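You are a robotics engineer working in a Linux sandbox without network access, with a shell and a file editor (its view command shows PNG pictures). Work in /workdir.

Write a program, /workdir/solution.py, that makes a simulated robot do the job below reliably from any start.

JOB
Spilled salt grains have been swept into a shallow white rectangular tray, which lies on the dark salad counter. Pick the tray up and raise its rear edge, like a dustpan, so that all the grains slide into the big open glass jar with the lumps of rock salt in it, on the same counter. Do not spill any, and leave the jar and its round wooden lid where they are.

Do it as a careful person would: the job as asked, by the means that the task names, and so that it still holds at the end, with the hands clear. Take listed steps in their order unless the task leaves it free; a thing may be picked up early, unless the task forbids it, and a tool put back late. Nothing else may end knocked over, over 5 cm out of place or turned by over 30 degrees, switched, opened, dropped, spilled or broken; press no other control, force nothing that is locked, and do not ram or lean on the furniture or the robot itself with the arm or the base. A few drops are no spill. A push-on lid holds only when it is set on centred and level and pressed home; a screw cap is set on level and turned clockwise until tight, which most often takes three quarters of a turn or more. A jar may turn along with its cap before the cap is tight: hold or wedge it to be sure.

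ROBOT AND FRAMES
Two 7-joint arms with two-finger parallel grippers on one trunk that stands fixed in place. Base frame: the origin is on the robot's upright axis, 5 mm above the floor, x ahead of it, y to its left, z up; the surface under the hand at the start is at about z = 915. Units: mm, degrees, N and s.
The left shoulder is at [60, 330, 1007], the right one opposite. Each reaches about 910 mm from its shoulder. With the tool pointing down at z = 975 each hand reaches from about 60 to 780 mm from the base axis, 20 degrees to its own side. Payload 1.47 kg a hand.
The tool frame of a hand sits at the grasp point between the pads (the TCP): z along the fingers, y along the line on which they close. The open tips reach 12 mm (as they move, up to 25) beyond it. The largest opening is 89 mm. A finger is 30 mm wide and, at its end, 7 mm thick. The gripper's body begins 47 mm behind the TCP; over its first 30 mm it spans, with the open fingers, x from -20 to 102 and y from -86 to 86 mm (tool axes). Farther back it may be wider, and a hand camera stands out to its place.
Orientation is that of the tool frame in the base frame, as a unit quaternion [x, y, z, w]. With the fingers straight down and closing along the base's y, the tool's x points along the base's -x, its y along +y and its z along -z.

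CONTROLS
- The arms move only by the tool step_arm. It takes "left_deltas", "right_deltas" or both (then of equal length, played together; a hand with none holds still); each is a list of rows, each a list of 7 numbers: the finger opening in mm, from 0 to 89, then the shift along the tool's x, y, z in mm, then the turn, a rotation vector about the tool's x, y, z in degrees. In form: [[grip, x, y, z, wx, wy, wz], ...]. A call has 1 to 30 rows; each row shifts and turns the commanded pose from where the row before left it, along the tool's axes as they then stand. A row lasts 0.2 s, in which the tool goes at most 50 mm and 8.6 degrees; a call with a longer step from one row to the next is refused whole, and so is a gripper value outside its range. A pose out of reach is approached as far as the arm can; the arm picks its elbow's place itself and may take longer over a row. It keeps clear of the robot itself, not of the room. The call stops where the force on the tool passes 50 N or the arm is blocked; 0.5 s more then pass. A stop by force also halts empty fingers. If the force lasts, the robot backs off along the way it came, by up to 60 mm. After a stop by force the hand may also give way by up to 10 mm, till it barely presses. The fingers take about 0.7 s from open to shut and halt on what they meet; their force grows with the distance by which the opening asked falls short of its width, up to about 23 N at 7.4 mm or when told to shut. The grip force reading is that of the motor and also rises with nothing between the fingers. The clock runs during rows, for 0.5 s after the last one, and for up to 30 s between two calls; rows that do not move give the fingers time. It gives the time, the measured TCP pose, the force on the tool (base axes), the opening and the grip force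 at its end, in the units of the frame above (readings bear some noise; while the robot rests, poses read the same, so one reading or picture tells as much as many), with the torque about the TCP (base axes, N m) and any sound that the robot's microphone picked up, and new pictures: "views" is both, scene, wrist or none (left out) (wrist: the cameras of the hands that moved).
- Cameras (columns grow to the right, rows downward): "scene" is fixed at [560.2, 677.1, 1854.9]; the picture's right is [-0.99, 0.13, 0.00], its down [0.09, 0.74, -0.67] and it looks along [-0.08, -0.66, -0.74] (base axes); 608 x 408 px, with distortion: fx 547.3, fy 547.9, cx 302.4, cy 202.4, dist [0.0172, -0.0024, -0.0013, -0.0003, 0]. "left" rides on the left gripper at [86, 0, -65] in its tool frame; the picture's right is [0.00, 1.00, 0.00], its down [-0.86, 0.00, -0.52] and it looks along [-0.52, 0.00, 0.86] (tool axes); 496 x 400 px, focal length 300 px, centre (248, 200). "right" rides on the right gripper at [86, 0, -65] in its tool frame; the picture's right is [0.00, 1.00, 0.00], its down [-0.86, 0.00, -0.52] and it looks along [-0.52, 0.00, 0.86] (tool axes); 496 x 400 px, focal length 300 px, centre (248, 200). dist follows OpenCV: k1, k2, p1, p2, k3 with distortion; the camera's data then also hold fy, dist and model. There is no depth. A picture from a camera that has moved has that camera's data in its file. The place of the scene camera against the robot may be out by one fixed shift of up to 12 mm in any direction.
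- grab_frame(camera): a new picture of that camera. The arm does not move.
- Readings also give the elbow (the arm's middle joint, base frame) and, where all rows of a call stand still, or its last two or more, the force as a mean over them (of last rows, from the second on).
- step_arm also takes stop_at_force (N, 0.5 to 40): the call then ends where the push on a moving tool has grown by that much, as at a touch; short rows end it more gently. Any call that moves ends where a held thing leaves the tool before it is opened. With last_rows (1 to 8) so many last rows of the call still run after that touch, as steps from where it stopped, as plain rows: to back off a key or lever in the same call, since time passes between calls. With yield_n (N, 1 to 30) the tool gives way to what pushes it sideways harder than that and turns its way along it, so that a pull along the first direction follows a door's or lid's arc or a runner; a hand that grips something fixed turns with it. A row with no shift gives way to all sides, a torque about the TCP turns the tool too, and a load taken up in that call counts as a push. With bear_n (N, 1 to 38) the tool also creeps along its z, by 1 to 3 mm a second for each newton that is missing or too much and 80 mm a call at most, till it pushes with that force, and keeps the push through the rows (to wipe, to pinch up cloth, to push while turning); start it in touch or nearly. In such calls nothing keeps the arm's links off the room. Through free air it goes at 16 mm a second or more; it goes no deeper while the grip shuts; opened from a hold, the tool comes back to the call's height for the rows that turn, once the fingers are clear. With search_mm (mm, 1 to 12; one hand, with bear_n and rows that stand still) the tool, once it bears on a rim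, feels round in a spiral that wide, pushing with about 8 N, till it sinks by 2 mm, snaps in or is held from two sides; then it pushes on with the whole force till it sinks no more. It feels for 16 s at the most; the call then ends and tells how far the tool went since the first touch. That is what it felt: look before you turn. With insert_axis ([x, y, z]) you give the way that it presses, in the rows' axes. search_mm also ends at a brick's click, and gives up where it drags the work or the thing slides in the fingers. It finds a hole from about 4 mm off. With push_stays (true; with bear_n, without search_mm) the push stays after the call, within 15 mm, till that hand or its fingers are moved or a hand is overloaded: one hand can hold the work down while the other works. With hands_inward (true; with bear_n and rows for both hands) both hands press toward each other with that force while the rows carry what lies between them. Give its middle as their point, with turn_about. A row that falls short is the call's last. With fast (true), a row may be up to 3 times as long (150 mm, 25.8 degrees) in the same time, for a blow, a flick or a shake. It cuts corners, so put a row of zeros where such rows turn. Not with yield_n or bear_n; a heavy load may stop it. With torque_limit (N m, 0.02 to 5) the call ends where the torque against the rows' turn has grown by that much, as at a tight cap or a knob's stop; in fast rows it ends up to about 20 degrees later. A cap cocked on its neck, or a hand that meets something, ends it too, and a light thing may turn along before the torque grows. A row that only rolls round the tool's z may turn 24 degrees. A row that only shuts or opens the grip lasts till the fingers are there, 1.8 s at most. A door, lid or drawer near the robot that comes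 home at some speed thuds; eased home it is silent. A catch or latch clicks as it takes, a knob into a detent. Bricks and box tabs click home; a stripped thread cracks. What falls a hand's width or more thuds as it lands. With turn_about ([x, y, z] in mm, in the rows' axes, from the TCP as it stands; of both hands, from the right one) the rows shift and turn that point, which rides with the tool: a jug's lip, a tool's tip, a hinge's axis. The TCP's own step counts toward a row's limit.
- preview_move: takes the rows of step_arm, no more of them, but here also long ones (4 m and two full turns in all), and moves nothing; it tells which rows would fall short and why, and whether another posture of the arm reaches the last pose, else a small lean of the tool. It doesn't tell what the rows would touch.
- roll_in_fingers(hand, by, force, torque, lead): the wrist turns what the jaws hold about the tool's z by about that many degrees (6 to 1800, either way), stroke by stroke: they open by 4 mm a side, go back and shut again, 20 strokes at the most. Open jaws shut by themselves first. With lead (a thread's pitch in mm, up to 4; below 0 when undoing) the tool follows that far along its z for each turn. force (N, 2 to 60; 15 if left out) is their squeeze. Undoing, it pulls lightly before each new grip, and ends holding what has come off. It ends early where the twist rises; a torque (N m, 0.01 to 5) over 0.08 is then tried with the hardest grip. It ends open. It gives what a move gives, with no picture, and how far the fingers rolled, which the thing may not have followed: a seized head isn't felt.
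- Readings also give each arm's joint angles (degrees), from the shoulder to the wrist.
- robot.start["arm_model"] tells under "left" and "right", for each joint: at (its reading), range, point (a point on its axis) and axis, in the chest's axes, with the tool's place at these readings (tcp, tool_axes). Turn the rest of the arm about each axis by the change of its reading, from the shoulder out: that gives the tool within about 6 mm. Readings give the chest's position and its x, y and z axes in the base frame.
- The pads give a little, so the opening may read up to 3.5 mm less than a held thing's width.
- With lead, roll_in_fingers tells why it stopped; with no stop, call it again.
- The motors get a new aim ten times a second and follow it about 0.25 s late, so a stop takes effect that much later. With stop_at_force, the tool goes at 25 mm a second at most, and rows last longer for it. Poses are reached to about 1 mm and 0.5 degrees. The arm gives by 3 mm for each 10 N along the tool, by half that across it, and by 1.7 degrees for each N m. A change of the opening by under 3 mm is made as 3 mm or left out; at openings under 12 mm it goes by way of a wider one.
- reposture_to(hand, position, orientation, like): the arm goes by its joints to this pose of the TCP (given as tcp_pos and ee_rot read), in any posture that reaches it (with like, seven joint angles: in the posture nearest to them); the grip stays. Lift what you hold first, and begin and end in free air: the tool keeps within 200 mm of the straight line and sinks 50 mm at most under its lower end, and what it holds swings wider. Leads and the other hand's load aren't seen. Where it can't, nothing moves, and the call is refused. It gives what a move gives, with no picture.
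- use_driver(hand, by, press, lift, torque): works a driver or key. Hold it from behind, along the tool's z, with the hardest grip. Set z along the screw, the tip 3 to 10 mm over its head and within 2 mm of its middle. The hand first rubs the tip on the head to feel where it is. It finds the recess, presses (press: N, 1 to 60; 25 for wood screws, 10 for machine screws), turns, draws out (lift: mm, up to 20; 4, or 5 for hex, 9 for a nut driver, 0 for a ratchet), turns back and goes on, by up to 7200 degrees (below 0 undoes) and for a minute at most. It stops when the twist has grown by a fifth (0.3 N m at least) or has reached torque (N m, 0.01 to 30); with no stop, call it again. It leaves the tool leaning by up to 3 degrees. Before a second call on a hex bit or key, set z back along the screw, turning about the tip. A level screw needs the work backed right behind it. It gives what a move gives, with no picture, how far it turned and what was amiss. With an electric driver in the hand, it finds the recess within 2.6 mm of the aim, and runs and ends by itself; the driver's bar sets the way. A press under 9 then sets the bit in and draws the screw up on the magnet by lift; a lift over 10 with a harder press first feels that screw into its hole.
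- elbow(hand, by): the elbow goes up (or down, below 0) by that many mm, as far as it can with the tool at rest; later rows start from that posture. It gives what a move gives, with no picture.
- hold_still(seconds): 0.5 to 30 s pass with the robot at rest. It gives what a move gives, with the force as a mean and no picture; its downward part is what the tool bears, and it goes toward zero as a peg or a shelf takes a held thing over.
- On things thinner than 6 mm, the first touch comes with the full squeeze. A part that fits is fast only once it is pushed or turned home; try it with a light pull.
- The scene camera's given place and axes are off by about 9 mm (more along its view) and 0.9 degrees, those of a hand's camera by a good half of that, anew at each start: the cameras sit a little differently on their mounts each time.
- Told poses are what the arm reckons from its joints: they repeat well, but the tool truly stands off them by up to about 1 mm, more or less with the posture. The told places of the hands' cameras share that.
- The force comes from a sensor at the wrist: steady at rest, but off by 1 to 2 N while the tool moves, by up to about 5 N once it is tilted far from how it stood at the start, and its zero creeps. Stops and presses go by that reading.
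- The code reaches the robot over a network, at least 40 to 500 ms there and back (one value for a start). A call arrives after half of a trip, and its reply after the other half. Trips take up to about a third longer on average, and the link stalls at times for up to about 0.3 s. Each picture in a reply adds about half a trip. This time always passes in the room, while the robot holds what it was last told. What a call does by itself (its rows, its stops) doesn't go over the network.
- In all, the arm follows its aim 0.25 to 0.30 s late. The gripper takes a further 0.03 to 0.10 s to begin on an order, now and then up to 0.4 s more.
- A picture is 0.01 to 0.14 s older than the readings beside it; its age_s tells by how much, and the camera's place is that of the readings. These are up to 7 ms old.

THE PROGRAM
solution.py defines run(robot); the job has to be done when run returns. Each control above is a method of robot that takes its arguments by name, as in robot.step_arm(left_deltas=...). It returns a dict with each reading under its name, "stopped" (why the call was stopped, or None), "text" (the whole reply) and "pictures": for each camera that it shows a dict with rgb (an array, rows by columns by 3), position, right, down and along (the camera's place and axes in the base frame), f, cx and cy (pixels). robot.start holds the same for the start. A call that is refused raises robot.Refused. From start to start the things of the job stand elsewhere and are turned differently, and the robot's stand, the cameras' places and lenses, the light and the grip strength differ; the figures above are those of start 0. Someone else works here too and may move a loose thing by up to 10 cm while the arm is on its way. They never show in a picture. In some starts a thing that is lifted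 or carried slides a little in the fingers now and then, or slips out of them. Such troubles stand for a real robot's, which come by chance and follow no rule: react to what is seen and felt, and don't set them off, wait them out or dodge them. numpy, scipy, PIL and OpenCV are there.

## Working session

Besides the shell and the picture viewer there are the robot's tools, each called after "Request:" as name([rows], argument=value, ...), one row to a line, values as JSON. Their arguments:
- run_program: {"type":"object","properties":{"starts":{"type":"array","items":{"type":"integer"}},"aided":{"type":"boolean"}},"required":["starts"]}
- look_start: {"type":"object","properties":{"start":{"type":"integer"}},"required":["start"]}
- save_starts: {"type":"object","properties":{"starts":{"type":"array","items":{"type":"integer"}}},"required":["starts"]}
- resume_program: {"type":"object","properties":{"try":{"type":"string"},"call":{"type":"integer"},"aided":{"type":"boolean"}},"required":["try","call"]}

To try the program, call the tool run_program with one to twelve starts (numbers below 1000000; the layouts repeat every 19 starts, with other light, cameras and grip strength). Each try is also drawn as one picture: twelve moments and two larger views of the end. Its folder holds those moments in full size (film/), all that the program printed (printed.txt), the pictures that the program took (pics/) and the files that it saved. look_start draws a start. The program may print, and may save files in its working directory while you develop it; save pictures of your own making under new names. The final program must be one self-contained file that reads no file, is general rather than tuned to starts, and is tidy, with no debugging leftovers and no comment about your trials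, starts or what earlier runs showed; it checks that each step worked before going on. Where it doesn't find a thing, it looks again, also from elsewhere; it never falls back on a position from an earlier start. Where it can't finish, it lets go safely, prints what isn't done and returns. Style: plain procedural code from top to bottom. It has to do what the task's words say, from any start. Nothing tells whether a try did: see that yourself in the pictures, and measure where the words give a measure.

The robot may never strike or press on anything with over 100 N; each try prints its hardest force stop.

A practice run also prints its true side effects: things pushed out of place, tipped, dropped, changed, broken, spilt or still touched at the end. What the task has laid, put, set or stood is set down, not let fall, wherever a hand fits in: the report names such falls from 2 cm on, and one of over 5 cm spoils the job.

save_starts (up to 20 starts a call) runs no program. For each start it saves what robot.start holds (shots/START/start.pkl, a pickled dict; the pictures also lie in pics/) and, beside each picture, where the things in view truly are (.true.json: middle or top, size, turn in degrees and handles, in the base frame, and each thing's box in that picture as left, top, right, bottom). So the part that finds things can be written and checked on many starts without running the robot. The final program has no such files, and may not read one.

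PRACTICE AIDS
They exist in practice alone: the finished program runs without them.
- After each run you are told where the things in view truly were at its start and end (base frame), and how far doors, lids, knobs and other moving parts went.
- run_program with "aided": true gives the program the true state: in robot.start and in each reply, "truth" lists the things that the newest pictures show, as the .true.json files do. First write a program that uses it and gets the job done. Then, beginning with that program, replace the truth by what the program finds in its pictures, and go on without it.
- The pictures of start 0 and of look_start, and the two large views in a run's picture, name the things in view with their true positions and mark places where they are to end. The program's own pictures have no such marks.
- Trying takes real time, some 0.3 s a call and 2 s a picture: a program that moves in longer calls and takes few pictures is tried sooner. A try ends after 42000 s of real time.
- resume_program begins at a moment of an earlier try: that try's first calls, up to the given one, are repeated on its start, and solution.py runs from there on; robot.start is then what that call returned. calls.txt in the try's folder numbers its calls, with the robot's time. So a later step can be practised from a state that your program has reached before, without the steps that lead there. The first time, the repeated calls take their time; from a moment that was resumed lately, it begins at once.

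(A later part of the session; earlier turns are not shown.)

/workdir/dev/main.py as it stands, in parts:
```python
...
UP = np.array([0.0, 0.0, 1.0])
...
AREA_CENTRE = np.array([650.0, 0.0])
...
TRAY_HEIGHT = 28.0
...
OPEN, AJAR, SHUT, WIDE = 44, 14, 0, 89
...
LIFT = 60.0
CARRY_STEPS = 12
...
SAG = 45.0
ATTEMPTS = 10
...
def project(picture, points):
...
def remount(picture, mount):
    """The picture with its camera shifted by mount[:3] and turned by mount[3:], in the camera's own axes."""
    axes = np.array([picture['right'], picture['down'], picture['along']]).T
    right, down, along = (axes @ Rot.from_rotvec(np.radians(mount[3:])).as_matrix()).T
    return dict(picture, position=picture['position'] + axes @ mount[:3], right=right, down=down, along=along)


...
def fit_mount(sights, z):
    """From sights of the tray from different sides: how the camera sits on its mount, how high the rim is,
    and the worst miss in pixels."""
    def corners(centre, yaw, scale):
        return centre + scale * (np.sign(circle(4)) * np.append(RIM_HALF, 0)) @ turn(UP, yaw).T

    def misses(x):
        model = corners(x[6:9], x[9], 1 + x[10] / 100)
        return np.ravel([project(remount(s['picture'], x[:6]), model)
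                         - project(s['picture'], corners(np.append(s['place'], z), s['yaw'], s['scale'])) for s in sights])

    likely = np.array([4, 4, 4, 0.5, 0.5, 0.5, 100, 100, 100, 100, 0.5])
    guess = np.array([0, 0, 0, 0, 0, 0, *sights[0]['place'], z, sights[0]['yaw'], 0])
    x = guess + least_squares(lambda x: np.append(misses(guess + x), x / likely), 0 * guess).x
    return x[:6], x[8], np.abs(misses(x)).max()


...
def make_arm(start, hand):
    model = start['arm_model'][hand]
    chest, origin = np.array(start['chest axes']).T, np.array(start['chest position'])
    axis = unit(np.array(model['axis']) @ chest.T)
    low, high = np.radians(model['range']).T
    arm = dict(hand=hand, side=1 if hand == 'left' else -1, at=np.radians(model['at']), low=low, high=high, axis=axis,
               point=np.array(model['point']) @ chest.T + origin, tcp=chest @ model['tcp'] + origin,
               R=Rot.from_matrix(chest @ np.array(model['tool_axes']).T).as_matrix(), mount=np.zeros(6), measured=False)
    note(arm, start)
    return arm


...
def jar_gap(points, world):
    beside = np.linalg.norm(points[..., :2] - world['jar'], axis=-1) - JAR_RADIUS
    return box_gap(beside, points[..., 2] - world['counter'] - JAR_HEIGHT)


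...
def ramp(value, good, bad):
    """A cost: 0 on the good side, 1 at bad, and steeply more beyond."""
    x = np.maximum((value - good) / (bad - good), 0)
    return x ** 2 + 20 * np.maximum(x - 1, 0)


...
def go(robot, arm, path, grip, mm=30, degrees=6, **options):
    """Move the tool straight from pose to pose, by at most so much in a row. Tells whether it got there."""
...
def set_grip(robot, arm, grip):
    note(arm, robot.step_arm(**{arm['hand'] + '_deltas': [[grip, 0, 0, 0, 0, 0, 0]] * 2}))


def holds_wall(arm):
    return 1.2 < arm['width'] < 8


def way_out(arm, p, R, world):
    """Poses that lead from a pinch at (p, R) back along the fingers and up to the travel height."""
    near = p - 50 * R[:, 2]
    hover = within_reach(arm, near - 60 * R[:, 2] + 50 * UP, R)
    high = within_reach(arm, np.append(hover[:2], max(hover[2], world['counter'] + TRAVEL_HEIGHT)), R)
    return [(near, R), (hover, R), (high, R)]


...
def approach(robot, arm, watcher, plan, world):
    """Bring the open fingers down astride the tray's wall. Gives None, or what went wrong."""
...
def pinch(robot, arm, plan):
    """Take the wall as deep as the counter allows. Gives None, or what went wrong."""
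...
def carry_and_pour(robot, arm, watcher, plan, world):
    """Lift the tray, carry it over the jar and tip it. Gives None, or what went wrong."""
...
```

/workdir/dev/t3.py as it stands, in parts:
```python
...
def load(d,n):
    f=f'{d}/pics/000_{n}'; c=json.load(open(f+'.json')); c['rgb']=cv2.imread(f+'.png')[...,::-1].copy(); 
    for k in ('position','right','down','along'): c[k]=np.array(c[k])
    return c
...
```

```bash
cd /workdir && sed -n 380,720p dev/main.py; echo ------; cat dev/wrap.py
```

```text
    return [(p[k], R[k], q[k]) for k in chosen if cost[k] < 4]


def wall_grasps():
    """Pinches of the tray's walls, in the tray's frame. A slanted finger covers less of the wall, and so costs more."""
    grasps = []
    for out, place, slant, flip in itertools.product(([1, 0], [-1, 0], [0, 1], [0, -1]), (-0.5, 0, 0.5),
                                                     (-40, -28, -15, 0, 15, 28, 40), (1, -1)):
        out = np.append(out, 0.0)
        along = np.cross(UP, out)
        rise = np.cos(WALL_LEAN) * UP + np.sin(WALL_LEAN) * out
        a = np.radians(slant)
        z, y = -np.cos(a) * rise - np.sin(a) * along, flip * np.cross(along, rise)
        rim = out * (np.abs(out[:2]) @ WALL_HALF - 2) + along * place * (np.abs(along[:2]) @ WALL_HALF)
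        tip = rim - rise * (BITE - FINGER_HALF * abs(np.sin(a)))
        grasps.append(dict(p=tip - TIP * z, R=np.stack([np.cross(y, z), y, z], 1), out=out[:2],
                           cost=0.6 * abs(place) + (slant / 40) ** 2))
    return grasps


def pour_poses(world, corner, yaws, tilts):
    """Poses (yaw, tilt) of the tray as it tips over that corner, which stays above the middle of the jar's mouth."""
    down = unit(np.append(corner, 0))
    heading = turn(UP, yaws)[:, None]
    R = heading @ turn(np.cross(UP, down), tilts)
    height = JAR_HEIGHT + np.interp(tilts, [15, 45, 75, 100], [95, 55, 22, 12])
    lip = np.append(world['jar'], world['counter']) + height[:, None] * UP - 5 * (heading @ down)
    return lip - R @ np.append(corner * (WALL_HALF - 4), 0), R


def carry_poses(world, corner, swings, rise):
    """Poses (swing, step) of the tray from above its place to the pour. It gains its height over the first part,
    rise, of the way; a rise below 0 means that it does so before it sets off."""
    s = np.linspace(0, 1, CARRY_STEPS + 1)
    start = np.append(world['tray'], world['counter'] + TRAY_HEIGHT + LIFT)
    end = pour_poses(world, corner, world['yaw'] + swings, np.array([CARRY_TILT]))[0]
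    c = start + np.interp(s, [max(-rise, 0), 1], [0, 1])[:, None] * (end - start)
    c[..., 2] = start[2] + np.minimum(s / abs(rise), 1) * (end[..., 2] - start[2])
    tilt = turn(np.cross(UP, unit(np.append(corner, 0))), CARRY_TILT * s ** 2)
    return c, turn(UP, world['yaw'] + swings[:, None] * s) @ tilt


def tray_routes(world):
    """Ways for the tray to go to the jar and tip: its centres, its rotations, the corner it tips over, the cost."""
    swings, tilts = np.arange(-160.0, 161, 16), np.linspace(CARRY_TILT, FULL_TILT, 11)[1:]
    routes = []
    for corner, rise in itertools.product(np.sign(circle(4)[:, :2]), (-0.3, 0.3, 0.6)):
        carry, pour = carry_poses(world, corner, swings, rise), pour_poses(world, corner, world['yaw'] + swings, tilts)
        c, R = (np.concatenate(part, 1) for part in zip(carry, pour))
        points = c[..., None, :] + apply(R[..., None, :, :], TRAY_POINTS)
        from_shoulders = np.hypot(points[..., 0] - 60, np.abs(points[..., 1]) - 330).min((1, 2))
        cost = (ramp(jar_gap(points[:, :CARRY_STEPS + 1] - SAG * UP, world).min((1, 2)), 22, 10)
                + ramp(from_shoulders, 220, 130)
                + ramp(fittings_gap(points, world).min((1, 2)), 20, -30)
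                + 0.3 * (swings / 120) ** 2 + 0.5 * (corner[0] != world['heap']))
        routes.append((c, R, np.tile(corner, (len(swings), 1)), cost))
    return [np.concatenate(column) for column in zip(*routes)]


def best_plan(arm, world):
    """The cheapest pinch and route for this arm: the tool's pose and posture at the pinch and its path from there."""
    route_c, route_R, corners, route_cost = tray_routes(world)
    grasps = wall_grasps()
    heading = turn(UP, world['yaw'])
    p = np.append(world['tray'], world['counter'] + TRAY_HEIGHT) + np.array([heading @ g['p'] for g in grasps])
    R = np.array([heading @ g['R'] for g in grasps])
    q, grasp_cost = postures(arm, p, R, world)
    options = []
    for i in np.flatnonzero(grasp_cost < 5):
        g = grasps[i]
        usable = (route_cost < 6) & (corners @ g['out'] < 0)
        path_p, path_R = route_c[usable] + route_R[usable] @ g['p'], route_R[usable] @ g['R']
        cost = (route_cost[usable] + g['cost'] + grasp_cost[i] + 4 * arm['faults'].count(i)
                + ramp(hand_gap(arm, path_p, path_R, world).min(1), 40, 5))
        guess = cost + ramp(stretch(arm, path_p, path_R).max(1), 590, 642)
        options += [(guess[k], cost[k], i, path_p[k], path_R[k]) for k in np.argsort(guess)[:40] if guess[k] < 12]
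    if not options:
        return dict(cost=np.inf)
    _, cost, grasp, path_p, path_R = (np.array(column) for column in zip(*sorted(options, key=lambda o: o[0])[:1500]))
    cost += path_cost(arm, q[grasp], path_p, path_R, world)
    k = np.argmin(cost)
    i = grasp[k]
    return dict(cost=cost[k], grasp=i, p=p[i], R=R[i], q=q[i], path=list(zip(path_p[k], path_R[k])))


# ---------------------------------------------------------------- moving

def rows_along(pose, path, grip, mm, degrees):
    rows = []
    for (p0, R0), (p1, R1) in zip([pose, *path], path):
        w = Rot.from_matrix(R0.T @ R1).as_rotvec()
        count = int(max(np.linalg.norm(p1 - p0) / mm, np.degrees(np.linalg.norm(w)) / degrees)) + 1
        for k in range(count):
            R = R0 @ Rot.from_rotvec(w * k / count).as_matrix()
            rows.append([grip, *(R.T @ (p1 - p0) / count).tolist(), *np.degrees(w / count).tolist()])
    return rows


def go(robot, arm, path, grip, mm=30, degrees=6, **options):
    """Move the tool straight from pose to pose, by at most so much in a row. Tells whether it got there."""
    rows = rows_along(arm['pose'], path, grip, mm, degrees)
    for k in range(0, len(rows), 30):
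        if note(arm, robot.step_arm(**{arm['hand'] + '_deltas': rows[k:k + 30]}, **options))['stopped']:
            return False
    return np.linalg.norm(arm['pose'][0] - path[-1][0]) < 6


def travel(robot, arm, p, R, q):
    """Move by the joints, in free air. Tells whether the tool got there."""
    try:
        reply = robot.reposture_to(hand=arm['hand'], position=p.tolist(), like=np.degrees(q).tolist(),
                                   orientation=Rot.from_matrix(R).as_quat().tolist())
    except robot.Refused:
        return False
    return not note(arm, reply)['stopped']


def set_grip(robot, arm, grip):
    note(arm, robot.step_arm(**{arm['hand'] + '_deltas': [[grip, 0, 0, 0, 0, 0, 0]] * 2}))


def holds_wall(arm):
    return 1.2 < arm['width'] < 8


def way_out(arm, p, R, world):
    """Poses that lead from a pinch at (p, R) back along the fingers and up to the travel height."""
    near = p - 50 * R[:, 2]
    hover = within_reach(arm, near - 60 * R[:, 2] + 50 * UP, R)
    high = within_reach(arm, np.append(hover[:2], max(hover[2], world['counter'] + TRAVEL_HEIGHT)), R)
    return [(near, R), (hover, R), (high, R)]


def park(robot, arm, world):
    """Take the arm out to its own side, with its camera on the jar."""
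    eye = np.array([[210, arm['side'] * 620, world['counter'] + 425]])
    p, R = aimed(eye, np.append(world['jar'], world['counter'] + 95), -UP)
    return travel(robot, arm, p[0], R[0], postures(arm, p, R, world)[0][0])


# ---------------------------------------------------------------- looking

def snap(robot, camera):
    return robot.grab_frame(camera=camera)['pictures'][camera]


def hand_picture(robot, arm):
    return remount(snap(robot, arm['hand']), arm['mount'])


def look_at(robot, arm, find, place, world):
    """Look for a thing round a place, and from another side if it doesn't show."""
    for view in viewpoints(arm, place, world)[:3]:
        sight = travel(robot, arm, *view) and find(hand_picture(robot, arm), place, (180, 180), world)
        if sight:
            return sight


def seek(robot, arm, find, place, world):
    """A close sight of a thing: at its place, else where the scene camera now has it, else anywhere on the counter."""
    sight = look_at(robot, arm, find, place, world)
    if not sight:
        hint = find(snap(robot, 'scene'), AREA_CENTRE, AREA_HALF, world)
        sweep = grid(AREA_CENTRE, 0, (200, 300), 200).reshape(-1, 3)[:, :2]
        for place in ([hint['place']] if hint else []) + list(sweep):
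            sight = look_at(robot, arm, find, place, world)
            if sight:
                break
    if sight and np.linalg.norm(sight['place'] - place) > 90:
        return look_at(robot, arm, find, sight['place'], world)
    return sight


def measure_mount(robot, arm, world):
    """Look at the tray from several sides, to learn how the hand's camera sits and how high the counter is."""
    sights = [travel(robot, arm, *view) and find_tray(snap(robot, arm['hand']), world['tray'], (130, 130), world)
              for view in viewpoints(arm, world['tray'], world)[::-1]]
    sights = [sight for sight in sights if sight]
    if len(sights) >= 3:
        mount, rim, miss = fit_mount(sights, world['counter'] + TRAY_HEIGHT)
        if miss < 4:
            arm.update(mount=mount, measured=True)
            world['counter'] = rim - TRAY_HEIGHT


def jar_in_place(robot, watcher, world):
    """Whether the scene camera or the parked hand's camera sees the jar where that camera saw it before."""
    if not world['watch']:
        return True
    sights = {camera: find_jar(snap(robot, camera), world['jar'], (110, 110), world, least=0.25)
              for camera in ('scene', watcher['hand'])}
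    now, before = {camera: sight['place'] for camera, sight in sights.items() if sight}, world['jar_seen']
    if before and not any(np.linalg.norm(now[camera] - before[camera]) < 12 for camera in now if camera in before):
        return False
    world['jar_seen'] = {**now, **before}
    return True


# ---------------------------------------------------------------- the job

def approach(robot, arm, watcher, plan, world):
    """Bring the open fingers down astride the tray's wall. Gives None, or what went wrong."""
    p, R = plan['p'], plan['R']
    near, hover, high = way_out(arm, p, R, world)
    q = plan['q'][None]
    for point, _ in (near, hover, high):
        q = solve(arm, q, point[None], R[None], 8)[0]
    if not (travel(robot, arm, *high, q[0]) and go(robot, arm, [hover], OPEN)):
        arm['faults'].append(plan['grasp'])
        return 'the arm did not get to the tray'
    rows = rows_along(arm['pose'], [near, (p, R), *plan['path']], OPEN, 1000, 180)
    if 'every row is in reach' not in robot.preview_move(**{arm['hand'] + '_deltas': rows})['text']:
        arm['faults'].append(plan['grasp'])
        return 'the pour would be out of reach'
    if not jar_in_place(robot, watcher, world):
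        return JAR_LOST
    if not (tray_in_place(hand_picture(robot, arm), world) and go(robot, arm, [near], OPEN, mm=20)
            and tray_in_place(hand_picture(robot, arm), world)):
        return 'the tray is not seen in its place'
    if not go(robot, arm, [(p - 9 * R[:, 2], R)], OPEN, mm=5, stop_at_force=5):
        return 'the fingers met something on their way down'


def pinch(robot, arm, plan):
    """Take the wall as deep as the counter allows. Gives None, or what went wrong."""
    p, R = plan['p'], plan['R']
    set_grip(robot, arm, AJAR)
    go(robot, arm, [(p + 2 * R[:, 2], R)], AJAR, mm=1.5, stop_at_force=3)
    go(robot, arm, [(arm['pose'][0] - 2 * R[:, 2], R)], AJAR)
    set_grip(robot, arm, SHUT)
    if not holds_wall(arm) or np.linalg.norm(arm['pose'][0] - p) > 7:
        return 'the fingers did not get hold of the wall'


def carry_and_pour(robot, arm, watcher, plan, world):
    """Lift the tray, carry it over the jar and tip it. Gives None, or what went wrong."""
    path, half = plan['path'], CARRY_STEPS // 2
    carry = [(path[:1], 10), (path[1:half], 20), (path[half:CARRY_STEPS + 1], 20)]
    pour = [(path[CARRY_STEPS + 1:CARRY_STEPS + 4], 2), (path[CARRY_STEPS + 4:], 1)]
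    for leg, mm in carry:
        if not (go(robot, arm, leg, SHUT, mm=mm, degrees=4) and holds_wall(arm)):
            return 'the tray was not carried to the jar'
        if not jar_in_place(robot, watcher, world):
            return JAR_LOST
    for leg, degrees in pour:
        if not (go(robot, arm, leg, SHUT, degrees=degrees) and holds_wall(arm)):
            return 'the tray was not tipped all the way'
    note(arm, robot.hold_still(seconds=1.5))


def put_back(robot, arm, plan):
    """Retrace the path, and lower the tray until the counter takes it."""
    p, R = arm['pose']
    path = [(plan['p'], plan['R']), *plan['path']]
    k = np.argmin([np.linalg.norm(p - p1) + 100 * np.linalg.norm(R - R1) for p1, R1 in path])
    if k > 0:
        go(robot, arm, path[k:0:-1], SHUT)
    if holds_wall(arm) and np.linalg.norm(arm['pose'][0] - plan['p']) < LIFT + 10:
        go(robot, arm, [(plan['p'] - 3 * UP, plan['R'])], SHUT, mm=3, stop_at_force=5)


def let_go(robot, arm, world):
    """Open the fingers and take the hand up and away."""
    p, R = arm['pose']
    if p[2] < world['counter'] + 55:
        if arm['width'] < AJAR:
            set_grip(robot, arm, AJAR)
        go(robot, arm, [(p - 9 * R[:, 2], R)], max(AJAR, round(arm['width'])), mm=5)
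        set_grip(robot, arm, OPEN)
        go(robot, arm, way_out(arm, p, R, world), OPEN)
    elif p[2] < world['counter'] + TRAVEL_HEIGHT - 10:
        go(robot, arm, [(within_reach(arm, np.append(p[:2], world['counter'] + TRAVEL_HEIGHT), R), R)], OPEN)
    set_grip(robot, arm, WIDE)


def empty_tray(robot, arm, watcher, world):
    """Look, pick up, pour and put back until the tray is seen to be empty. Gives None, or what went wrong last."""
    problem = None
    for attempt in range(ATTEMPTS + 1):
        if not park(robot, watcher, world):
            return 'the spare arm could not be moved out of the way'
        sight = seek(robot, arm, find_tray, world['tray'], world)
        if sight and not arm['measured']:
            world.update(tray=sight['place'], yaw=sight['yaw'])
            measure_mount(robot, arm, world)
            sight = seek(robot, arm, find_tray, world['tray'], world)
        if not sight:
            return 'the tray was not found'
        world.update(tray=sight['place'], yaw=sight['yaw'])

        grains = find_grains(sight['picture'], world)
        if world['pours'] and grains.sum() < 12:
            return None
        if attempt == ATTEMPTS or world['pours'] == 3:
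            return problem or 'some grains are left in the tray'
        world['heap'] = 1 if grains[:, grains.shape[1] // 2:].sum() > grains.sum() / 2 else -1

        sight = seek(robot, arm, find_jar, world['jar'], world)
        if not sight:
            return 'the jar was not found'
        if problem == JAR_LOST and np.linalg.norm(sight['place'] - world['jar']) < 10:
            world['watch'] = False  # the jar has not moved: it is only hidden from the watching cameras
        world.update(jar=sight['place'], jar_seen={})
        jar_in_place(robot, watcher, world)

        plan = best_plan(arm, world)
        if plan['cost'] > 3 and best_plan(watcher, world)['cost'] < plan['cost'] - 1.5:
            arm, watcher = watcher, arm
            continue
        if plan['cost'] > 15:
            return 'neither arm can take the tray to the jar'

        problem = (approach(robot, arm, watcher, plan, world) or pinch(robot, arm, plan)
                   or carry_and_pour(robot, arm, watcher, plan, world))
        if problem:
            print('Starting over:', problem)
        else:
            world['pours'] += 1
        if holds_wall(arm):
            put_back(robot, arm, plan)
        let_go(robot, arm, world)


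def run(robot):
    world = dict(counter=NOMINAL_COUNTER, tray=AREA_CENTRE - [0, 150], yaw=0.0, heap=0, jar=AREA_CENTRE + [0, 150],
                 pours=0, watch=True)
    for thing, find in (('tray', find_tray), ('jar', functools.partial(find_jar, least=0.25))):
        sights = [find(picture, AREA_CENTRE, AREA_HALF, world) for picture in robot.start['pictures'].values()]
        if any(sights):
            sight = max(filter(None, sights), key=lambda sight: sight['score'])
            world.update({thing: sight['place'], 'yaw': sight.get('yaw', world['yaw'])})
    arms = [dict(make_arm(robot.start, hand), faults=[]) for hand in ('left', 'right')]
    arm, watcher = sorted(arms, key=lambda arm: best_plan(arm, world)['cost'])
    problem = empty_tray(robot, arm, watcher, world)
    print('Not done: ' + problem if problem else 'The grains are in the jar, and the empty tray lies on the counter.')
------


# ======== development wrapper
import pickle, time
_S = dict(truth=None, pics=[], ref=None, last=None, t=0)
def _th(n):
    t = [t for t in (_S['truth'] or []) if n in t['name']]
    return t[0] if t else None
class _Proxy:
    def __init__(s, robot):
        s.robot, s.start, s.Refused = robot, robot.start, robot.Refused
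        _S['truth'] = robot.start.get('truth')
    def __getattr__(s, name):
        def call(**kw):
            try:
                r = getattr(s.robot, name)(**kw)
            except s.Refused as e:
                print('  REFUSED', name, str(e)[:200]); raise
            if r.get('truth'):
                old = {t['name']: t for t in _S['truth'] or []}
                for t in r['truth']:
                    o = old.get(t['name'])
                    if o and 'lump' not in t['name'] and 'centre' in t and np.linalg.norm(np.subtract(o['centre'], t['centre'])) > 5 and not ('tray' in t['name'] and _S['ref'] is not None):
                        print('  TRUE MOVE', _S['t'], name, t['name'], o['centre'], t['centre'], o.get('yaw'), t.get('yaw'))
                    old[t['name']] = t
                _S['truth'] = list(old.values())
            _S['t'] = r.get('time_s', _S['t'])
            if name == 'preview_move' and 'every row' not in r['text']: print('  PREVIEW', r['text'][:400])
            if r.get('stopped') and 'as much as was asked' not in r['stopped']: print('  STOP', _S['t'], r['stopped'][:90])
            if name in ('step_arm', 'reposture_to', 'hold_still'):
                _S['last'] = {k: v for k, v in r.items() if k not in ('pictures', 'truth')}
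                if 'out of reach' in r['text']: print('  REACH', [l for l in r['text'].split('\n') if 'reach' in l][0][:200])
            if name == 'grab_frame':
                _S['pics'].append((_S.get('tag'), kw['camera'], r['pictures'][kw['camera']], _S['truth'], _S['last']))
            if name == 'step_arm':
                hand = 'left' if 'left_deltas' in kw else 'right'
                T = _th('tray'); w = r[hand + '_grip_width']
                if kw[hand + '_deltas'][0][0] == 0 and T:
                    p, R = np.array(r[hand + '_tcp_pos']), Rot.from_quat(r[hand + '_ee_rot']).as_matrix()
                    c = R.T @ (T['centre'] - p)
                    if _S['ref'] is None: _S['ref'] = c; _S['prev'] = c; _S['upv'] = R.T @ UP; print('  shut w', w, r[hand + '_grip_force'])
                    tilt = np.degrees(np.arccos(np.clip((R @ _S['upv'])[2], -1, 1)))
                    if np.linalg.norm(c - _S['prev']) > 2.5 or w < 1.2:
                        print('  slide t', _S['t'], (c - _S['ref']).round(), 'tilt', T['tilt'], round(tilt), 'h', round(p[2] - _S['counter']), 'w', w); _S['prev'] = c
                        if w > 1.2:
                            f = s.robot.grab_frame(camera=hand); _S['pics'].append(('slid', hand, f['pictures'][hand], _S['truth'], _S['last']))
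                elif kw[hand + '_deltas'][0][0] > 0: _S['ref'] = None
            return r
        return call
def _hook(name, after):
    f = globals()[name]
    def g(*a, **k):
        _S['tag'] = name
        out = f(*a, **k); after(out, *a); return out
    globals()[name] = g
def _seek(out, robot, arm, find, place, world):
    T = _th('tray' if find is find_tray else 'big salt')
    if out and T:
        print('seek', find.__name__, arm['hand'], (out['place'] - T['centre'][:2]).round(1), 'yaw %.1f scale %.3f' % ((out['yaw'] - T['yaw'] + 90) % 180 - 90, out['scale']) if 'yaw' in out else '', 't', _S['t'])
    else: print('seek', find.__name__, out and out['place'].round(1))
_hook('seek', _seek)
_hook('fit_mount', lambda out, sights, z: print('mount', out[0].round(1), 'n', len(sights), 'miss %.1f' % out[2], 'z err', round(out[1] - 28 - _S['counter'], 1)))
_hook('measure_mount', lambda *a: None)
_hook('find_grains', lambda out, *a: print('grains', out.sum()))
_G = list(itertools.product(('+x', '-x', '+y', '-y'), (-0.5, 0, 0.5), (-40, -28, -15, 0, 15, 28, 40), (1, -1)))
_hook('best_plan', lambda out, arm, world: print('plan', arm['hand'], round(out['cost'], 1), _G[out['grasp']] if 'grasp' in out else ''))
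_hook('jar_in_place', lambda out, robot, watcher, world: (not out or len(world['jar_seen']) < 2) and print('jar_in_place', out, list(world['jar_seen'])))
_hook('approach', lambda *a: None)
def _pinch(out, robot, arm, plan):
    print('pinch', (plan['R'].T @ (arm['pose'][0] - plan['p'])).round(1), _S['last'][arm['hand'] + '_wrist_force'], 't', _S['t'])
    _S['tag'] = 'shut'; robot.grab_frame(camera=arm['hand'])
_hook('pinch', _pinch)
_hook('carry_and_pour', lambda *a: None)
_hook('put_back', lambda out, robot, arm, plan: print('down', (arm['pose'][0] - plan['p']).round(1), 't', _S['t']))
_run = run
def run(robot):
    proxy = _Proxy(robot)
    _S['counter'] = _th('tray')['foot_top_z'][0] if _th('tray') else 920
    try:
        _run(proxy)
    finally:
        pickle.dump(_S['pics'], open('pics.pkl', 'wb'))
```

```bash
cd /workdir && ls runs | tr '\n' ' '; echo; ls runs/010_*51* ; tail -22 runs/010_*51*/calls.txt | cut -c1-200; python3 -c "
import json,glob
f=glob.glob('shots/0/pics/*scene.true.json')[0]
d=json.load(open(f))
for t in (d if isinstance(d,list) else d.get('things',d)):
    if 'lump' not in t['name']: print(t)
" | cut -c1-420
```

```text
002_start8 003_start18 004_start1 005_start12 006_start12 007_start12 008_start19 008_start20 008_start24 008_start28 008_start34 008_start36 009_start20 009_start24 009_start28 009_start34 010_start24 010_start38 010_start40 010_start41 010_start42 010_start44 010_start45 010_start46 010_start48 010_start49 010_start51 010_start55 011_start51 
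calls.txt
film.png
pics.pkl
printed.txt
solution.py
67 85.2 s grab_frame
68 85.4 s grab_frame
69 88.9 s step_arm
70 89.0 s grab_frame
71 89.2 s grab_frame
72 89.4 s grab_frame
73 93.7 s step_arm
74 100.3 s step_arm
75 107.0 s step_arm
76 107.1 s grab_frame
77 111.2 s step_arm
78 113.3 s hold_still
79 120.1 s step_arm
80 120.2 s grab_frame
81 123.1 s step_arm
82 123.2 s grab_frame
83 126.8 s step_arm
84 129.0 s step_arm
85 130.5 s step_arm
86 131.4 s reposture_to
87 132.9 s reposture_to
88 133.0 s grab_frame
{'name': 'shallow salad tray', 'centre': [765.0, 84.0, 929.0], 'size': [220.0, 170.0, 28.0], 'yaw': -127.0, 'tilt': 0, 'foot_top_z': [915.0, 943.0], 'box': [74, 242, 219, 367]}
{'name': 'big salt jar', 'centre': [428.0, 94.0, 1002.0], 'size': [176.0, 176.0, 175.0], 'yaw': 174.0, 'tilt': 0, 'foot_top_z': [915.0, 1090.0], 'box': [279, 208, 375, 330]}
```

```bash
cd /workdir && cat runs/010_start51/printed.txt | cut -c1-200; python3 -c "
import json,glob
for f in glob.glob('shots/0/pics/*.true.json'):
  d=json.load(open(f))
  print(f,[t['name'] for t in (d if isinstance(d,list) else d.get('things',d))])
" | cut -c1-600
```

```text
plan left 1.6 ('-y', 0, -28, 1)
plan right inf 
seek find_tray left [8.4 2.2] yaw -0.6 scale 1.058 t 10.9
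mount [ 4.3  3.2  2.8 -0.1  0.2  0. ] n 5 miss 0.9 z err 1.1
seek find_tray left [-0.3  0.4] yaw -0.6 scale 1.003 t 33.2
grains 1071
seek find_jar left [-2.  -0.5]  t 35.4
plan left 1.2 ('-x', 0, 28, -1)
  shut w 2.8 24.9
pinch [ 1.  -0.1 -0.1] [0.1, 0.6, -0.4] t 50.0
  STOP 54.8 stopped in row 10 (left hand): the held thing left the tool; the commanded pose is now the
  slide t 54.8 [-121.   22.  170.] tilt 0 0 h 234 w 0.0
Starting over: the tray was not carried to the jar
seek find_tray left [0.  0.1] yaw 0.4 scale 1.004 t 62.0
grains 1060
seek find_jar left [-2.  -0.5]  t 64.0
plan left 1.8 ('-x', 0.5, 28, -1)
  shut w 2.8 25.7
pinch [-0.8  0.2 -0. ] [-0.1, 0.7, -0.2] t 78.8
  slide t 88.9 [-2.  0.  3.] tilt 13 15 h 320 w 2.8
  slide t 107.0 [-2.  0.  0.] tilt 101 103 h 353 w 2.8
  slide t 120.1 [-13.  -0.   7.] tilt 11 1 h 293 w 2.8
  slide t 123.1 [-15.  -1.   8.] tilt 14 1 h 94 w 2.8
down [ 0.5 -0.  28.4] t 126.8
  TRUE MOVE 129.0 step_arm shallow salad tray [754.0, -14.0, 945.0] [759.0, -14.0, 950.0] 91.0 92.0
  TRUE MOVE 130.5 reposture_to shallow salad tray [759.0, -14.0, 950.0] [758.0, -15.0, 945.0] 92.0 92.0
  TRUE MOVE 131.4 reposture_to shallow salad tray [758.0, -15.0, 945.0] [763.0, -12.0, 949.0] 92.0 91.0
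seek find_tray left [ 0.9 -1.2] yaw 0.5 scale 1.007 t 132.9
grains 0
The grains are in the jar, and the empty tray lies on the counter.
shots/0/pics/000_scene.true.json ['shallow salad tray', 'big salt jar', 'rock salt lump', 'rock salt lump', 'rock salt lump', 'rock salt lump', 'rock salt lump', 'rock salt lump']
shots/0/pics/000_right.true.json ['shallow salad tray', 'big salt jar', 'rock salt lump', 'rock salt lump', 'rock salt lump', 'rock salt lump', 'rock salt lump', 'rock salt lump']
shots/0/pics/000_left.true.json ['shallow salad tray', 'big salt jar', 'rock salt lump', 'rock salt lump', 'rock salt lump', 'rock salt lump', 'rock salt lump', 'rock salt lump']
```

View /workdir/runs/010_start51/film.png

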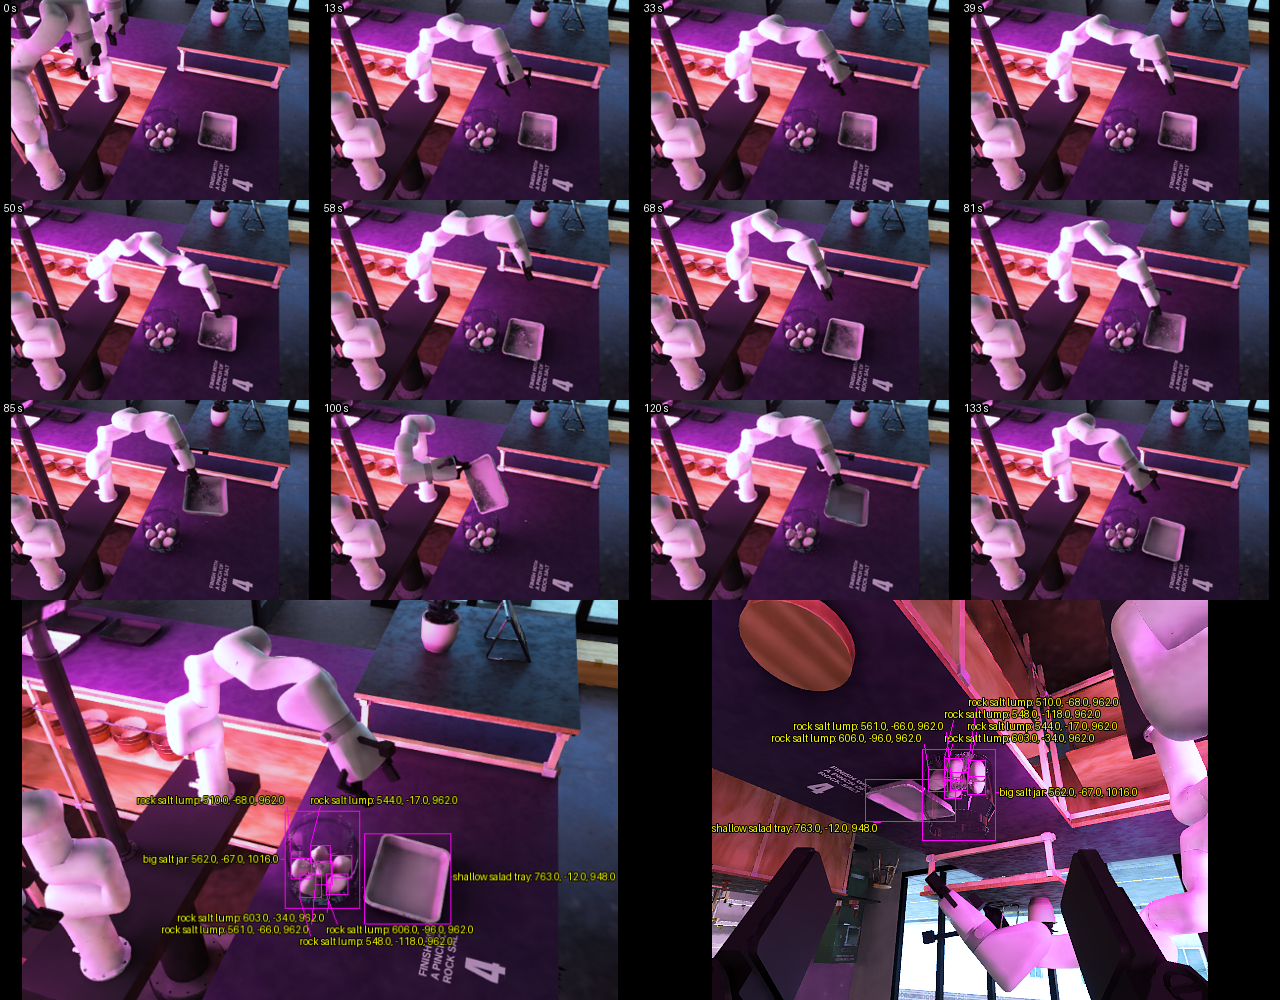

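```bash
cd /workdir && cp dev/main.py dev/main_v1.py && cat > dev/h51.py <<'EOF'


def run(robot):
    world = dict(counter=929.0)
    arm = make_arm(robot.start, 'left')
    p, R = arm['pose']
    def tr(tag):
        r = robot.grab_frame(camera='scene')
        T = [t for t in r['truth'] if 'tray' in t['name']][0]
        h = robot.hold_still(seconds=0.5)
        print(tag, h['time_s'], T['centre'], T['yaw'], T['tilt'], T['foot_top_z'], (arm['pose'][0] - p + 60 * UP).round(1), h['left_wrist_force'], h['left_moment'], h['left_grip_width'])
    tr('begin')
    for force in (5, 4, 4, 4):
        go(robot, arm, [(p - 63 * UP, R)], SHUT, mm=3, stop_at_force=force)
        tr('down %d' % force)
    p1, R1 = arm['pose']
    set_grip(robot, arm, AJAR)
    tr('ajar')
    go(robot, arm, [(p1 - 9 * R[:, 2], R)], AJAR, mm=5)
    set_grip(robot, arm, OPEN)
    go(robot, arm, way_out(arm, p1, R, world), OPEN)
    for k in range(4):
        tr('away')
EOF
cat dev/main.py dev/h51.py > solution.py
```

```text
(no output)
```

Request:
resume_program(try="010_start51", call=81, aided=true)

```text
start 51: the program ran to its end; ended at 149 s after 28 calls; force stops 0; side effects: none; picture: runs/012_start51/film.png
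truly, at the start (base frame, mm): shallow salad tray middle [822.0, 63.0, 943.0], turned 94.0 degrees; big salt jar middle [562.0, -67.0, 1016.0], turned -105.0 degrees
truly, at the end (base frame, mm): shallow salad tray middle [760.0, -18.0, 943.0], turned 92.0 degrees; big salt jar middle [562.0, -67.0, 1016.0], turned -105.0 degrees; rock salt lump middle [603.0, -34.0, 962.0], turned -5.0 degrees; rock salt lump middle [544.0, -17.0, 962.0], turned 45.0 degrees; rock salt lump middle [561.0, -66.0, 962.0], turned 145.0 degrees; rock salt lump middle [606.0, -96.0, 962.0], turned -55.0 degrees; rock salt lump middle [510.0, -68.0, 962.0], turned 95.0 degrees; rock salt lump middle [548.0, -118.0, 962.0], turned -105.0 degrees
begin 124.3 [752.0, -13.0, 989.0] 89.0 14 [955.0, 1024.0] [ 0.  0. 60.] [-0.3, 0.4, -1.2] [0.08, 0.01, -0.04] 2.8
down 5 129.0 [753.0, -13.0, 961.0] 89.0 13 [928.0, 994.0] [ 1.1 -0.6 29.9] [-0.3, 0.6, 0.5] [0.09, -0.21, 0.0] 3.2
down 4 131.7 [753.0, -14.0, 959.0] 90.0 12 [928.0, 991.0] [ 0.9 -1.2 28.8] [-0.3, 0.5, 0.1] [0.05, -0.2, -0.04] 3.2
down 4 134.3 [754.0, -13.0, 958.0] 90.0 11 [928.0, 988.0] [ 0.7 -0.6 27. ] [-0.2, 0.4, 0.1] [0.03, -0.16, -0.08] 3.2
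down 4 136.9 [754.0, -13.0, 958.0] 90.0 11 [928.0, 989.0] [ 0.7 -0.5 26.5] [-1.2, 0.6, 2.2] [0.06, -0.43, 0.0] 3.2
ajar 139.4 [759.0, -17.0, 946.0] 91.0 2 [929.0, 963.0] [ 0.1 -0.8 25.9] [0.1, 0.5, -0.1] [-0.07, 0.0, -0.04] 14.0
away 145.6 [760.0, -18.0, 943.0] 92.0 0 [929.0, 957.0] [-51.   18.8 246.4] [-0.1, 0.3, -0.2] [-0.04, -0.03, -0.03] 44.0
away 146.8 [760.0, -18.0, 943.0] 92.0 0 [929.0, 957.0] [-51.   18.8 246.4] [-0.1, 0.5, -0.2] [-0.07, -0.02, -0.03] 44.0
away 148.1 [760.0, -18.0, 943.0] 92.0 0 [929.0, 957.0] [-51.   18.8 246.4] [-0.2, 0.2, -0.4] [-0.04, -0.05, -0.02] 44.0
away 149.4 [760.0, -18.0, 943.0] 92.0 0 [929.0, 957.0] [-51.   18.8 246.4] [-0.2, 0.4, -0.1] [-0.06, -0.02, -0.03] 44.0
```

```bash
cd /workdir && sed -i 's/for force in (5, 4, 4, 4):/for force in (14,):/' dev/h51.py && cat dev/main.py dev/h51.py > solution.py
```

```text
(no output)
```

Request:
resume_program(try="010_start51", call=81, aided=true)

```text
start 51: the program ran to its end; ended at 144 s after 19 calls; force stops 0; side effects: none; picture: runs/013_start51/film.png
truly, at the start (base frame, mm): shallow salad tray middle [822.0, 63.0, 943.0], turned 94.0 degrees; big salt jar middle [562.0, -67.0, 1016.0], turned -105.0 degrees
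truly, at the end (base frame, mm): shallow salad tray middle [760.0, -13.0, 943.0], turned 92.0 degrees; big salt jar middle [562.0, -67.0, 1016.0], turned -105.0 degrees; rock salt lump middle [603.0, -34.0, 962.0], turned -5.0 degrees; rock salt lump middle [544.0, -17.0, 962.0], turned 45.0 degrees; rock salt lump middle [561.0, -66.0, 962.0], turned 145.0 degrees; rock salt lump middle [606.0, -96.0, 962.0], turned -55.0 degrees; rock salt lump middle [510.0, -68.0, 962.0], turned 95.0 degrees; rock salt lump middle [548.0, -118.0, 962.0], turned -105.0 degrees
begin 124.2 [753.0, -12.0, 992.0] 90.0 12 [960.0, 1024.0] [ 0.  0. 60.] [-0.2, 0.4, -1.2] [0.1, 0.03, -0.02] 2.8
down 14 130.5 [760.0, -14.0, 945.0] 91.0 1 [929.0, 960.0] [ 1.1 -2.6  1.9] [-0.1, -0.6, 4.2] [0.03, -0.61, -0.12] 3.2
ajar 133.4 [760.0, -13.0, 943.0] 92.0 0 [929.0, 957.0] [ 1.1 -2.4  1.9] [-0.2, 0.3, -0.1] [-0.03, -0.03, -0.04] 14.0
away 139.8 [760.0, -13.0, 943.0] 92.0 0 [929.0, 957.0] [-50.3  16.9 245.5] [-0.4, 0.5, -0.4] [-0.07, -0.08, -0.03] 44.0
away 141.1 [760.0, -13.0, 943.0] 92.0 0 [929.0, 957.0] [-50.3  16.9 245.5] [-0.3, 0.4, -0.5] [-0.05, -0.07, -0.03] 44.0
away 142.3 [760.0, -13.0, 943.0] 92.0 0 [929.0, 957.0] [-50.3  16.9 245.5] [-0.4, 0.4, -0.3] [-0.06, -0.08, -0.02] 44.0
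away 143.6 [760.0, -13.0, 943.0] 92.0 0 [929.0, 957.0] [-50.3  16.9 245.5] [-0.3, 0.4, -0.4] [-0.07, -0.08, -0.03] 44.0
```

```bash
cd /workdir && python3 - <<'EOF'
s = open('dev/main.py').read()
def rep(a, b):
    global s
    assert s.count(a) == 1, (s.count(a), a)
    s = s.replace(a, b)

rep("""               R=Rot.from_matrix(chest @ np.array(model['tool_axes']).T).as_matrix(), mount=np.zeros(6), measured=False)
""", """               R=Rot.from_matrix(chest @ np.array(model['tool_axes']).T).as_matrix(),
               mount=np.zeros(6), measured=False, faults=[])
""")
rep("""    arms = [dict(make_arm(robot.start, hand), faults=[]) for hand in ('left', 'right')]
""", """    arms = [make_arm(robot.start, hand) for hand in ('left', 'right')]
""")
rep("""        return np.ravel([project(remount(s['picture'], x[:6]), model)
                         - project(s['picture'], corners(np.append(s['place'], z), s['yaw'], s['scale'])) for s in sights])
""", """        return np.ravel([project(remount(s['picture'], x[:6]), model) for s in sights]) - seen
""")
rep("""    likely = np.array([4, 4, 4,""", """    seen = np.ravel([project(s['picture'], corners(np.append(s['place'], z), s['yaw'], s['scale'])) for s in sights])
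    likely = np.array([4, 4, 4,""")
rep("if miss < 4:", "if miss < 5.5:")
rep('''    """Poses (yaw, tilt) of the tray as it tips over that corner, which stays above the middle of the jar's mouth."""
''', '''    """Poses (yaw, tilt) of the tray as it tips over that corner. The corner stays above the jar's mouth, a little
    beyond its middle, since a tray that sags in the fingers draws it back."""
''')
rep("height[:, None] * UP - 5 * (heading @ down)", "height[:, None] * UP + 8 * (heading @ down)")
rep("""        cost = (ramp(jar_gap(points[:, :CARRY_STEPS + 1] - SAG * UP, world).min((1, 2)), 22, 10)
""", """        length = np.linalg.norm(c[:, CARRY_STEPS, :2] - c[:, 0, :2], axis=1)
        cost = (ramp(jar_gap(points[:, :CARRY_STEPS + 1] - SAG * UP, world).min((1, 2)), 22, 10)
""")
rep("+ 0.3 * (swings / 120) ** 2 + 0.5", "+ length / 500 + 0.3 * (swings / 120) ** 2 + 0.5")
rep('''    """Retrace the path, and lower the tray until the counter takes it."""
    p, R = arm['pose']
    path = [(plan['p'], plan['R']), *plan['path']]
    k = np.argmin([np.linalg.norm(p - p1) + 100 * np.linalg.norm(R - R1) for p1, R1 in path])
    if k > 0:
        go(robot, arm, path[k:0:-1], SHUT)
    if holds_wall(arm) and np.linalg.norm(arm['pose'][0] - plan['p']) < LIFT + 10:
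        go(robot, arm, [(plan['p'] - 3 * UP, plan['R'])], SHUT, mm=3, stop_at_force=5)
''', '''    """Retrace the path, higher if something is in the way, and lower the tray until it lies flat on the counter."""
    path = [(plan['p'], plan['R']), *plan['path']]
    for higher in (0, 50):
        p, R = arm['pose']
        k = np.argmin([np.linalg.norm(p - p1) + 100 * np.linalg.norm(R - R1) for p1, R1 in path])
        back = [(p1 + higher * UP, R1) for p1, R1 in path[k:0:-1]]
        if not back or go(robot, arm, back, SHUT) or not holds_wall(arm):
            break
    if holds_wall(arm):
        go(robot, arm, [(plan['p'] - 3 * UP, plan['R'])], SHUT, mm=3, stop_at_force=15)
''')
rep("""    if p[2] < world['counter'] + 55:
""", """    if p[2] < world['counter'] + TRAY_HEIGHT + 45:
""")
rep("""    problem = None
    for attempt in range(ATTEMPTS + 1):
""", """    problem, lifted, pours = None, False, 0
    for attempt in range(ATTEMPTS + 1):
""")
rep("""        if world['pours'] and grains.sum() < 12:
            return None
        if attempt == ATTEMPTS or world['pours'] == 3:
""", """        if lifted and grains.sum() < 25:
            return None if pours else 'the tray is empty, but the grains may have missed the jar: ' + problem
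        if attempt == ATTEMPTS or pours == 3:
""")
rep("""        problem = (approach(robot, arm, watcher, plan, world) or pinch(robot, arm, plan)
                   or carry_and_pour(robot, arm, watcher, plan, world))
        if problem:
            print('Starting over:', problem)
        else:
            world['pours'] += 1
""", """        problem = approach(robot, arm, watcher, plan, world) or pinch(robot, arm, plan)
        if not problem:
            lifted = True
            problem = carry_and_pour(robot, arm, watcher, plan, world)
        if problem:
            print('Starting over:', problem)
        else:
            pours += 1
""")
rep("""jar=AREA_CENTRE + [0, 150],
                 pours=0, watch=True)""", """jar=AREA_CENTRE + [0, 150],
                 watch=True)""")
open('dev/main.py', 'w').write(s)
EOF
awk 'length > 120' dev/main.py; cat dev/test_main.py; time python3 dev/test_main.py 2>&1 | tail -22 | cut -c1-200
```

```text
import pickle,json,glob,sys,time
exec(open('dev/main.py').read())
def th(tr,n):
    t=[t for t in tr if n in t['name']]; return t[0] if t else None
G=list(itertools.product(('+x','-x','+y','-y'), (-0.5, 0, 0.5),(-40, -28, -15, 0, 15, 28, 40), (1, -1)))
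for s in range(19):
    st=pickle.load(open(f'shots/{s}/start.pkl','rb'))
    tr=json.load(open(f'shots/{s}/pics/000_scene.true.json'))
    tr=tr if isinstance(tr,list) else tr['things']
    T,J=th(tr,'tray'),th(tr,'big salt jar')
    world=dict(counter=915.,yaw=0.)
    t0=time.time()
    a=find_tray(st['pictures']['scene'],AREA_CENTRE,AREA_HALF,world); b=find_jar(st['pictures']['scene'],AREA_CENTRE,AREA_HALF,world,0.3)
    t1=time.time()
    world=dict(counter=T['foot_top_z'][0],tray=np.array(T['centre'][:2]),yaw=T['yaw'],jar=np.array(J['centre'][:2]),heap=-1)
    out=[]
    for h in('left','right'):
        arm=dict(make_arm(st,h),faults=[]); P=best_plan(arm,world)
        out.append('%s %.1f %s v%d/%d'%(h[0],P['cost'],G[P['grasp']] if 'grasp' in P else '',len(viewpoints(arm,world['tray'],world)),len(viewpoints(arm,world['jar'],world))))
    print(s,(a['place']-world['tray']).round(),round((a['yaw']-T['yaw']+90)%180-90,1),(b['place']-world['jar']).round(),'|',*out,'t %.1f %.1f'%(t1-t0,time.time()-t1))
eye=np.array([[230,600,1315.]]); print(aimed(eye,np.array([600,0,1010.]),-UP))
P=pickle.load(open('runs/008_start19/pics.pkl','rb')); print(P[1][2]['position'],P[1][2]['down'],P[1][4]['right_tcp_pos'],P[1][4]['left_tcp_pos'])
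P=pickle.load(open('runs/008_start34/pics.pkl','rb')); print(P[1][2]['position'],P[1][2]['down'],P[1][4]['right_tcp_pos'],P[1][4]['left_tcp_pos'])
2 [11. 29.] -0.1 [-3. 14.] | l 1.7 ('-y', 0, -15, 1) v5/5 r 27.3 ('-x', 0.5, 40, -1) v5/5 t 0.5 1.1
3 [-11.   7.] 0.4 [-19.   8.] | l 2.9 ('-y', 0.5, 15, -1) v5/5 r 2.1 ('+y', -0.5, -28, 1) v5/5 t 0.5 1.0
4 [-25.  10.] 1.1 [-52.  -4.] | l 1.1 ('+x', 0.5, 15, -1) v5/5 r 4.1 ('+x', 0, 40, -1) v5/5 t 0.5 1.2
5 [17. 30.] 0.2 [ 2. 26.] | l 2.7 ('+x', 0, 15, 1) v5/5 r inf  v5/5 t 0.5 1.1
6 [-18. -24.] 0.0 [-20. -22.] | l 1.1 ('+y', 0, 0, -1) v5/5 r 3.1 ('-y', 0, -40, 1) v5/5 t 0.5 1.4
7 [8. 8.] 1.0 [ 6. -6.] | l 1.5 ('+y', 0, 15, -1) v5/5 r 2.6 ('-x', 0, -15, 1) v5/5 t 0.6 1.5
8 [33.  0.] 0.7 [22.  0.] | l 2.5 ('+x', 0.5, 28, -1) v5/5 r 3.7 ('+x', -0.5, -40, 1) v5/5 t 0.6 1.8
9 [4. 9.] 0.1 [9. 3.] | l inf  v5/5 r 3.5 ('+y', -0.5, -40, 1) v5/5 t 0.6 1.5
10 [-13.  10.] 0.1 [-16.  11.] | l 16.2 ('+x', -0.5, -40, 1) v5/5 r 3.0 ('+x', 0.5, 40, -1) v5/5 t 0.6 1.5
11 [-8. 17.] 0.2 [-11.  16.] | l 1.6 ('-x', 0, 15, -1) v5/5 r inf  v5/5 t 0.6 1.1
12 [-2. 15.] 0.1 [-10.  24.] | l 1.8 ('-y', 0, 0, 1) v5/5 r 1.7 ('+x', 0, -15, 1) v5/5 t 0.6 1.5
13 [-27.  58.] 0.2 [-42.  54.] | l 1.6 ('+x', 0.5, 28, -1) v5/5 r 7.9 ('+y', 0.5, 28, -1) v5/5 t 0.6 1.1
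14 [-0. -3.] -0.2 [-5. -2.] | l inf  v5/5 r 1.6 ('-y', -0.5, -15, -1) v5/5 t 0.6 1.2
15 [ -2. -17.] 0.6 [  0. -12.] | l 46.1 ('+x', 0.5, 40, -1) v5/5 r 3.8 ('-x', -0.5, -40, 1) v5/5 t 0.6 1.5
16 [18. -1.] 0.4 [18. -2.] | l inf  v5/5 r 3.3 ('+x', -0.5, -40, 1) v5/5 t 0.6 1.6
17 [-14. -19.] -0.1 [ -4. -26.] | l inf  v5/5 r 4.1 ('-x', -0.5, -40, 1) v5/5 t 0.6 1.3
18 [-20. -28.] 0.0 [ -9. -28.] | l 2.2 ('-x', 0, 28, -1) v5/5 r 2.3 ('+x', -0.5, -28, 1) v5/5 t 0.6 1.5
(array([[ 286.55880581,  508.28301761, 1311.82248111]]), array([[[-4.27886339e-01,  8.51170870e-01,  3.04008933e-01],
        [ 6.93869739e-01,  5.24888703e-01, -4.92987459e-01],
        [-5.79187419e-01, -2.77555756e-17, -8.15194414e-01]]]))
[ 232.2 -633.4 1343.6] [0.1082 0.3941 0.9127] [260.4, -530.2, 1340.0] [394.1, 116.5, 1204.9]
[ 182.4  603.  1333.4] [ 0.2297 -0.2164  0.9489] [754.0, -84.5, 1214.3] [260.1, 530.0, 1339.8]
real	0m36.023s
user	0m35.934s
sys	0m0.240s
```

```bash
cd /workdir && cp dev/main.py solution.py
```

```text
(no output)
```

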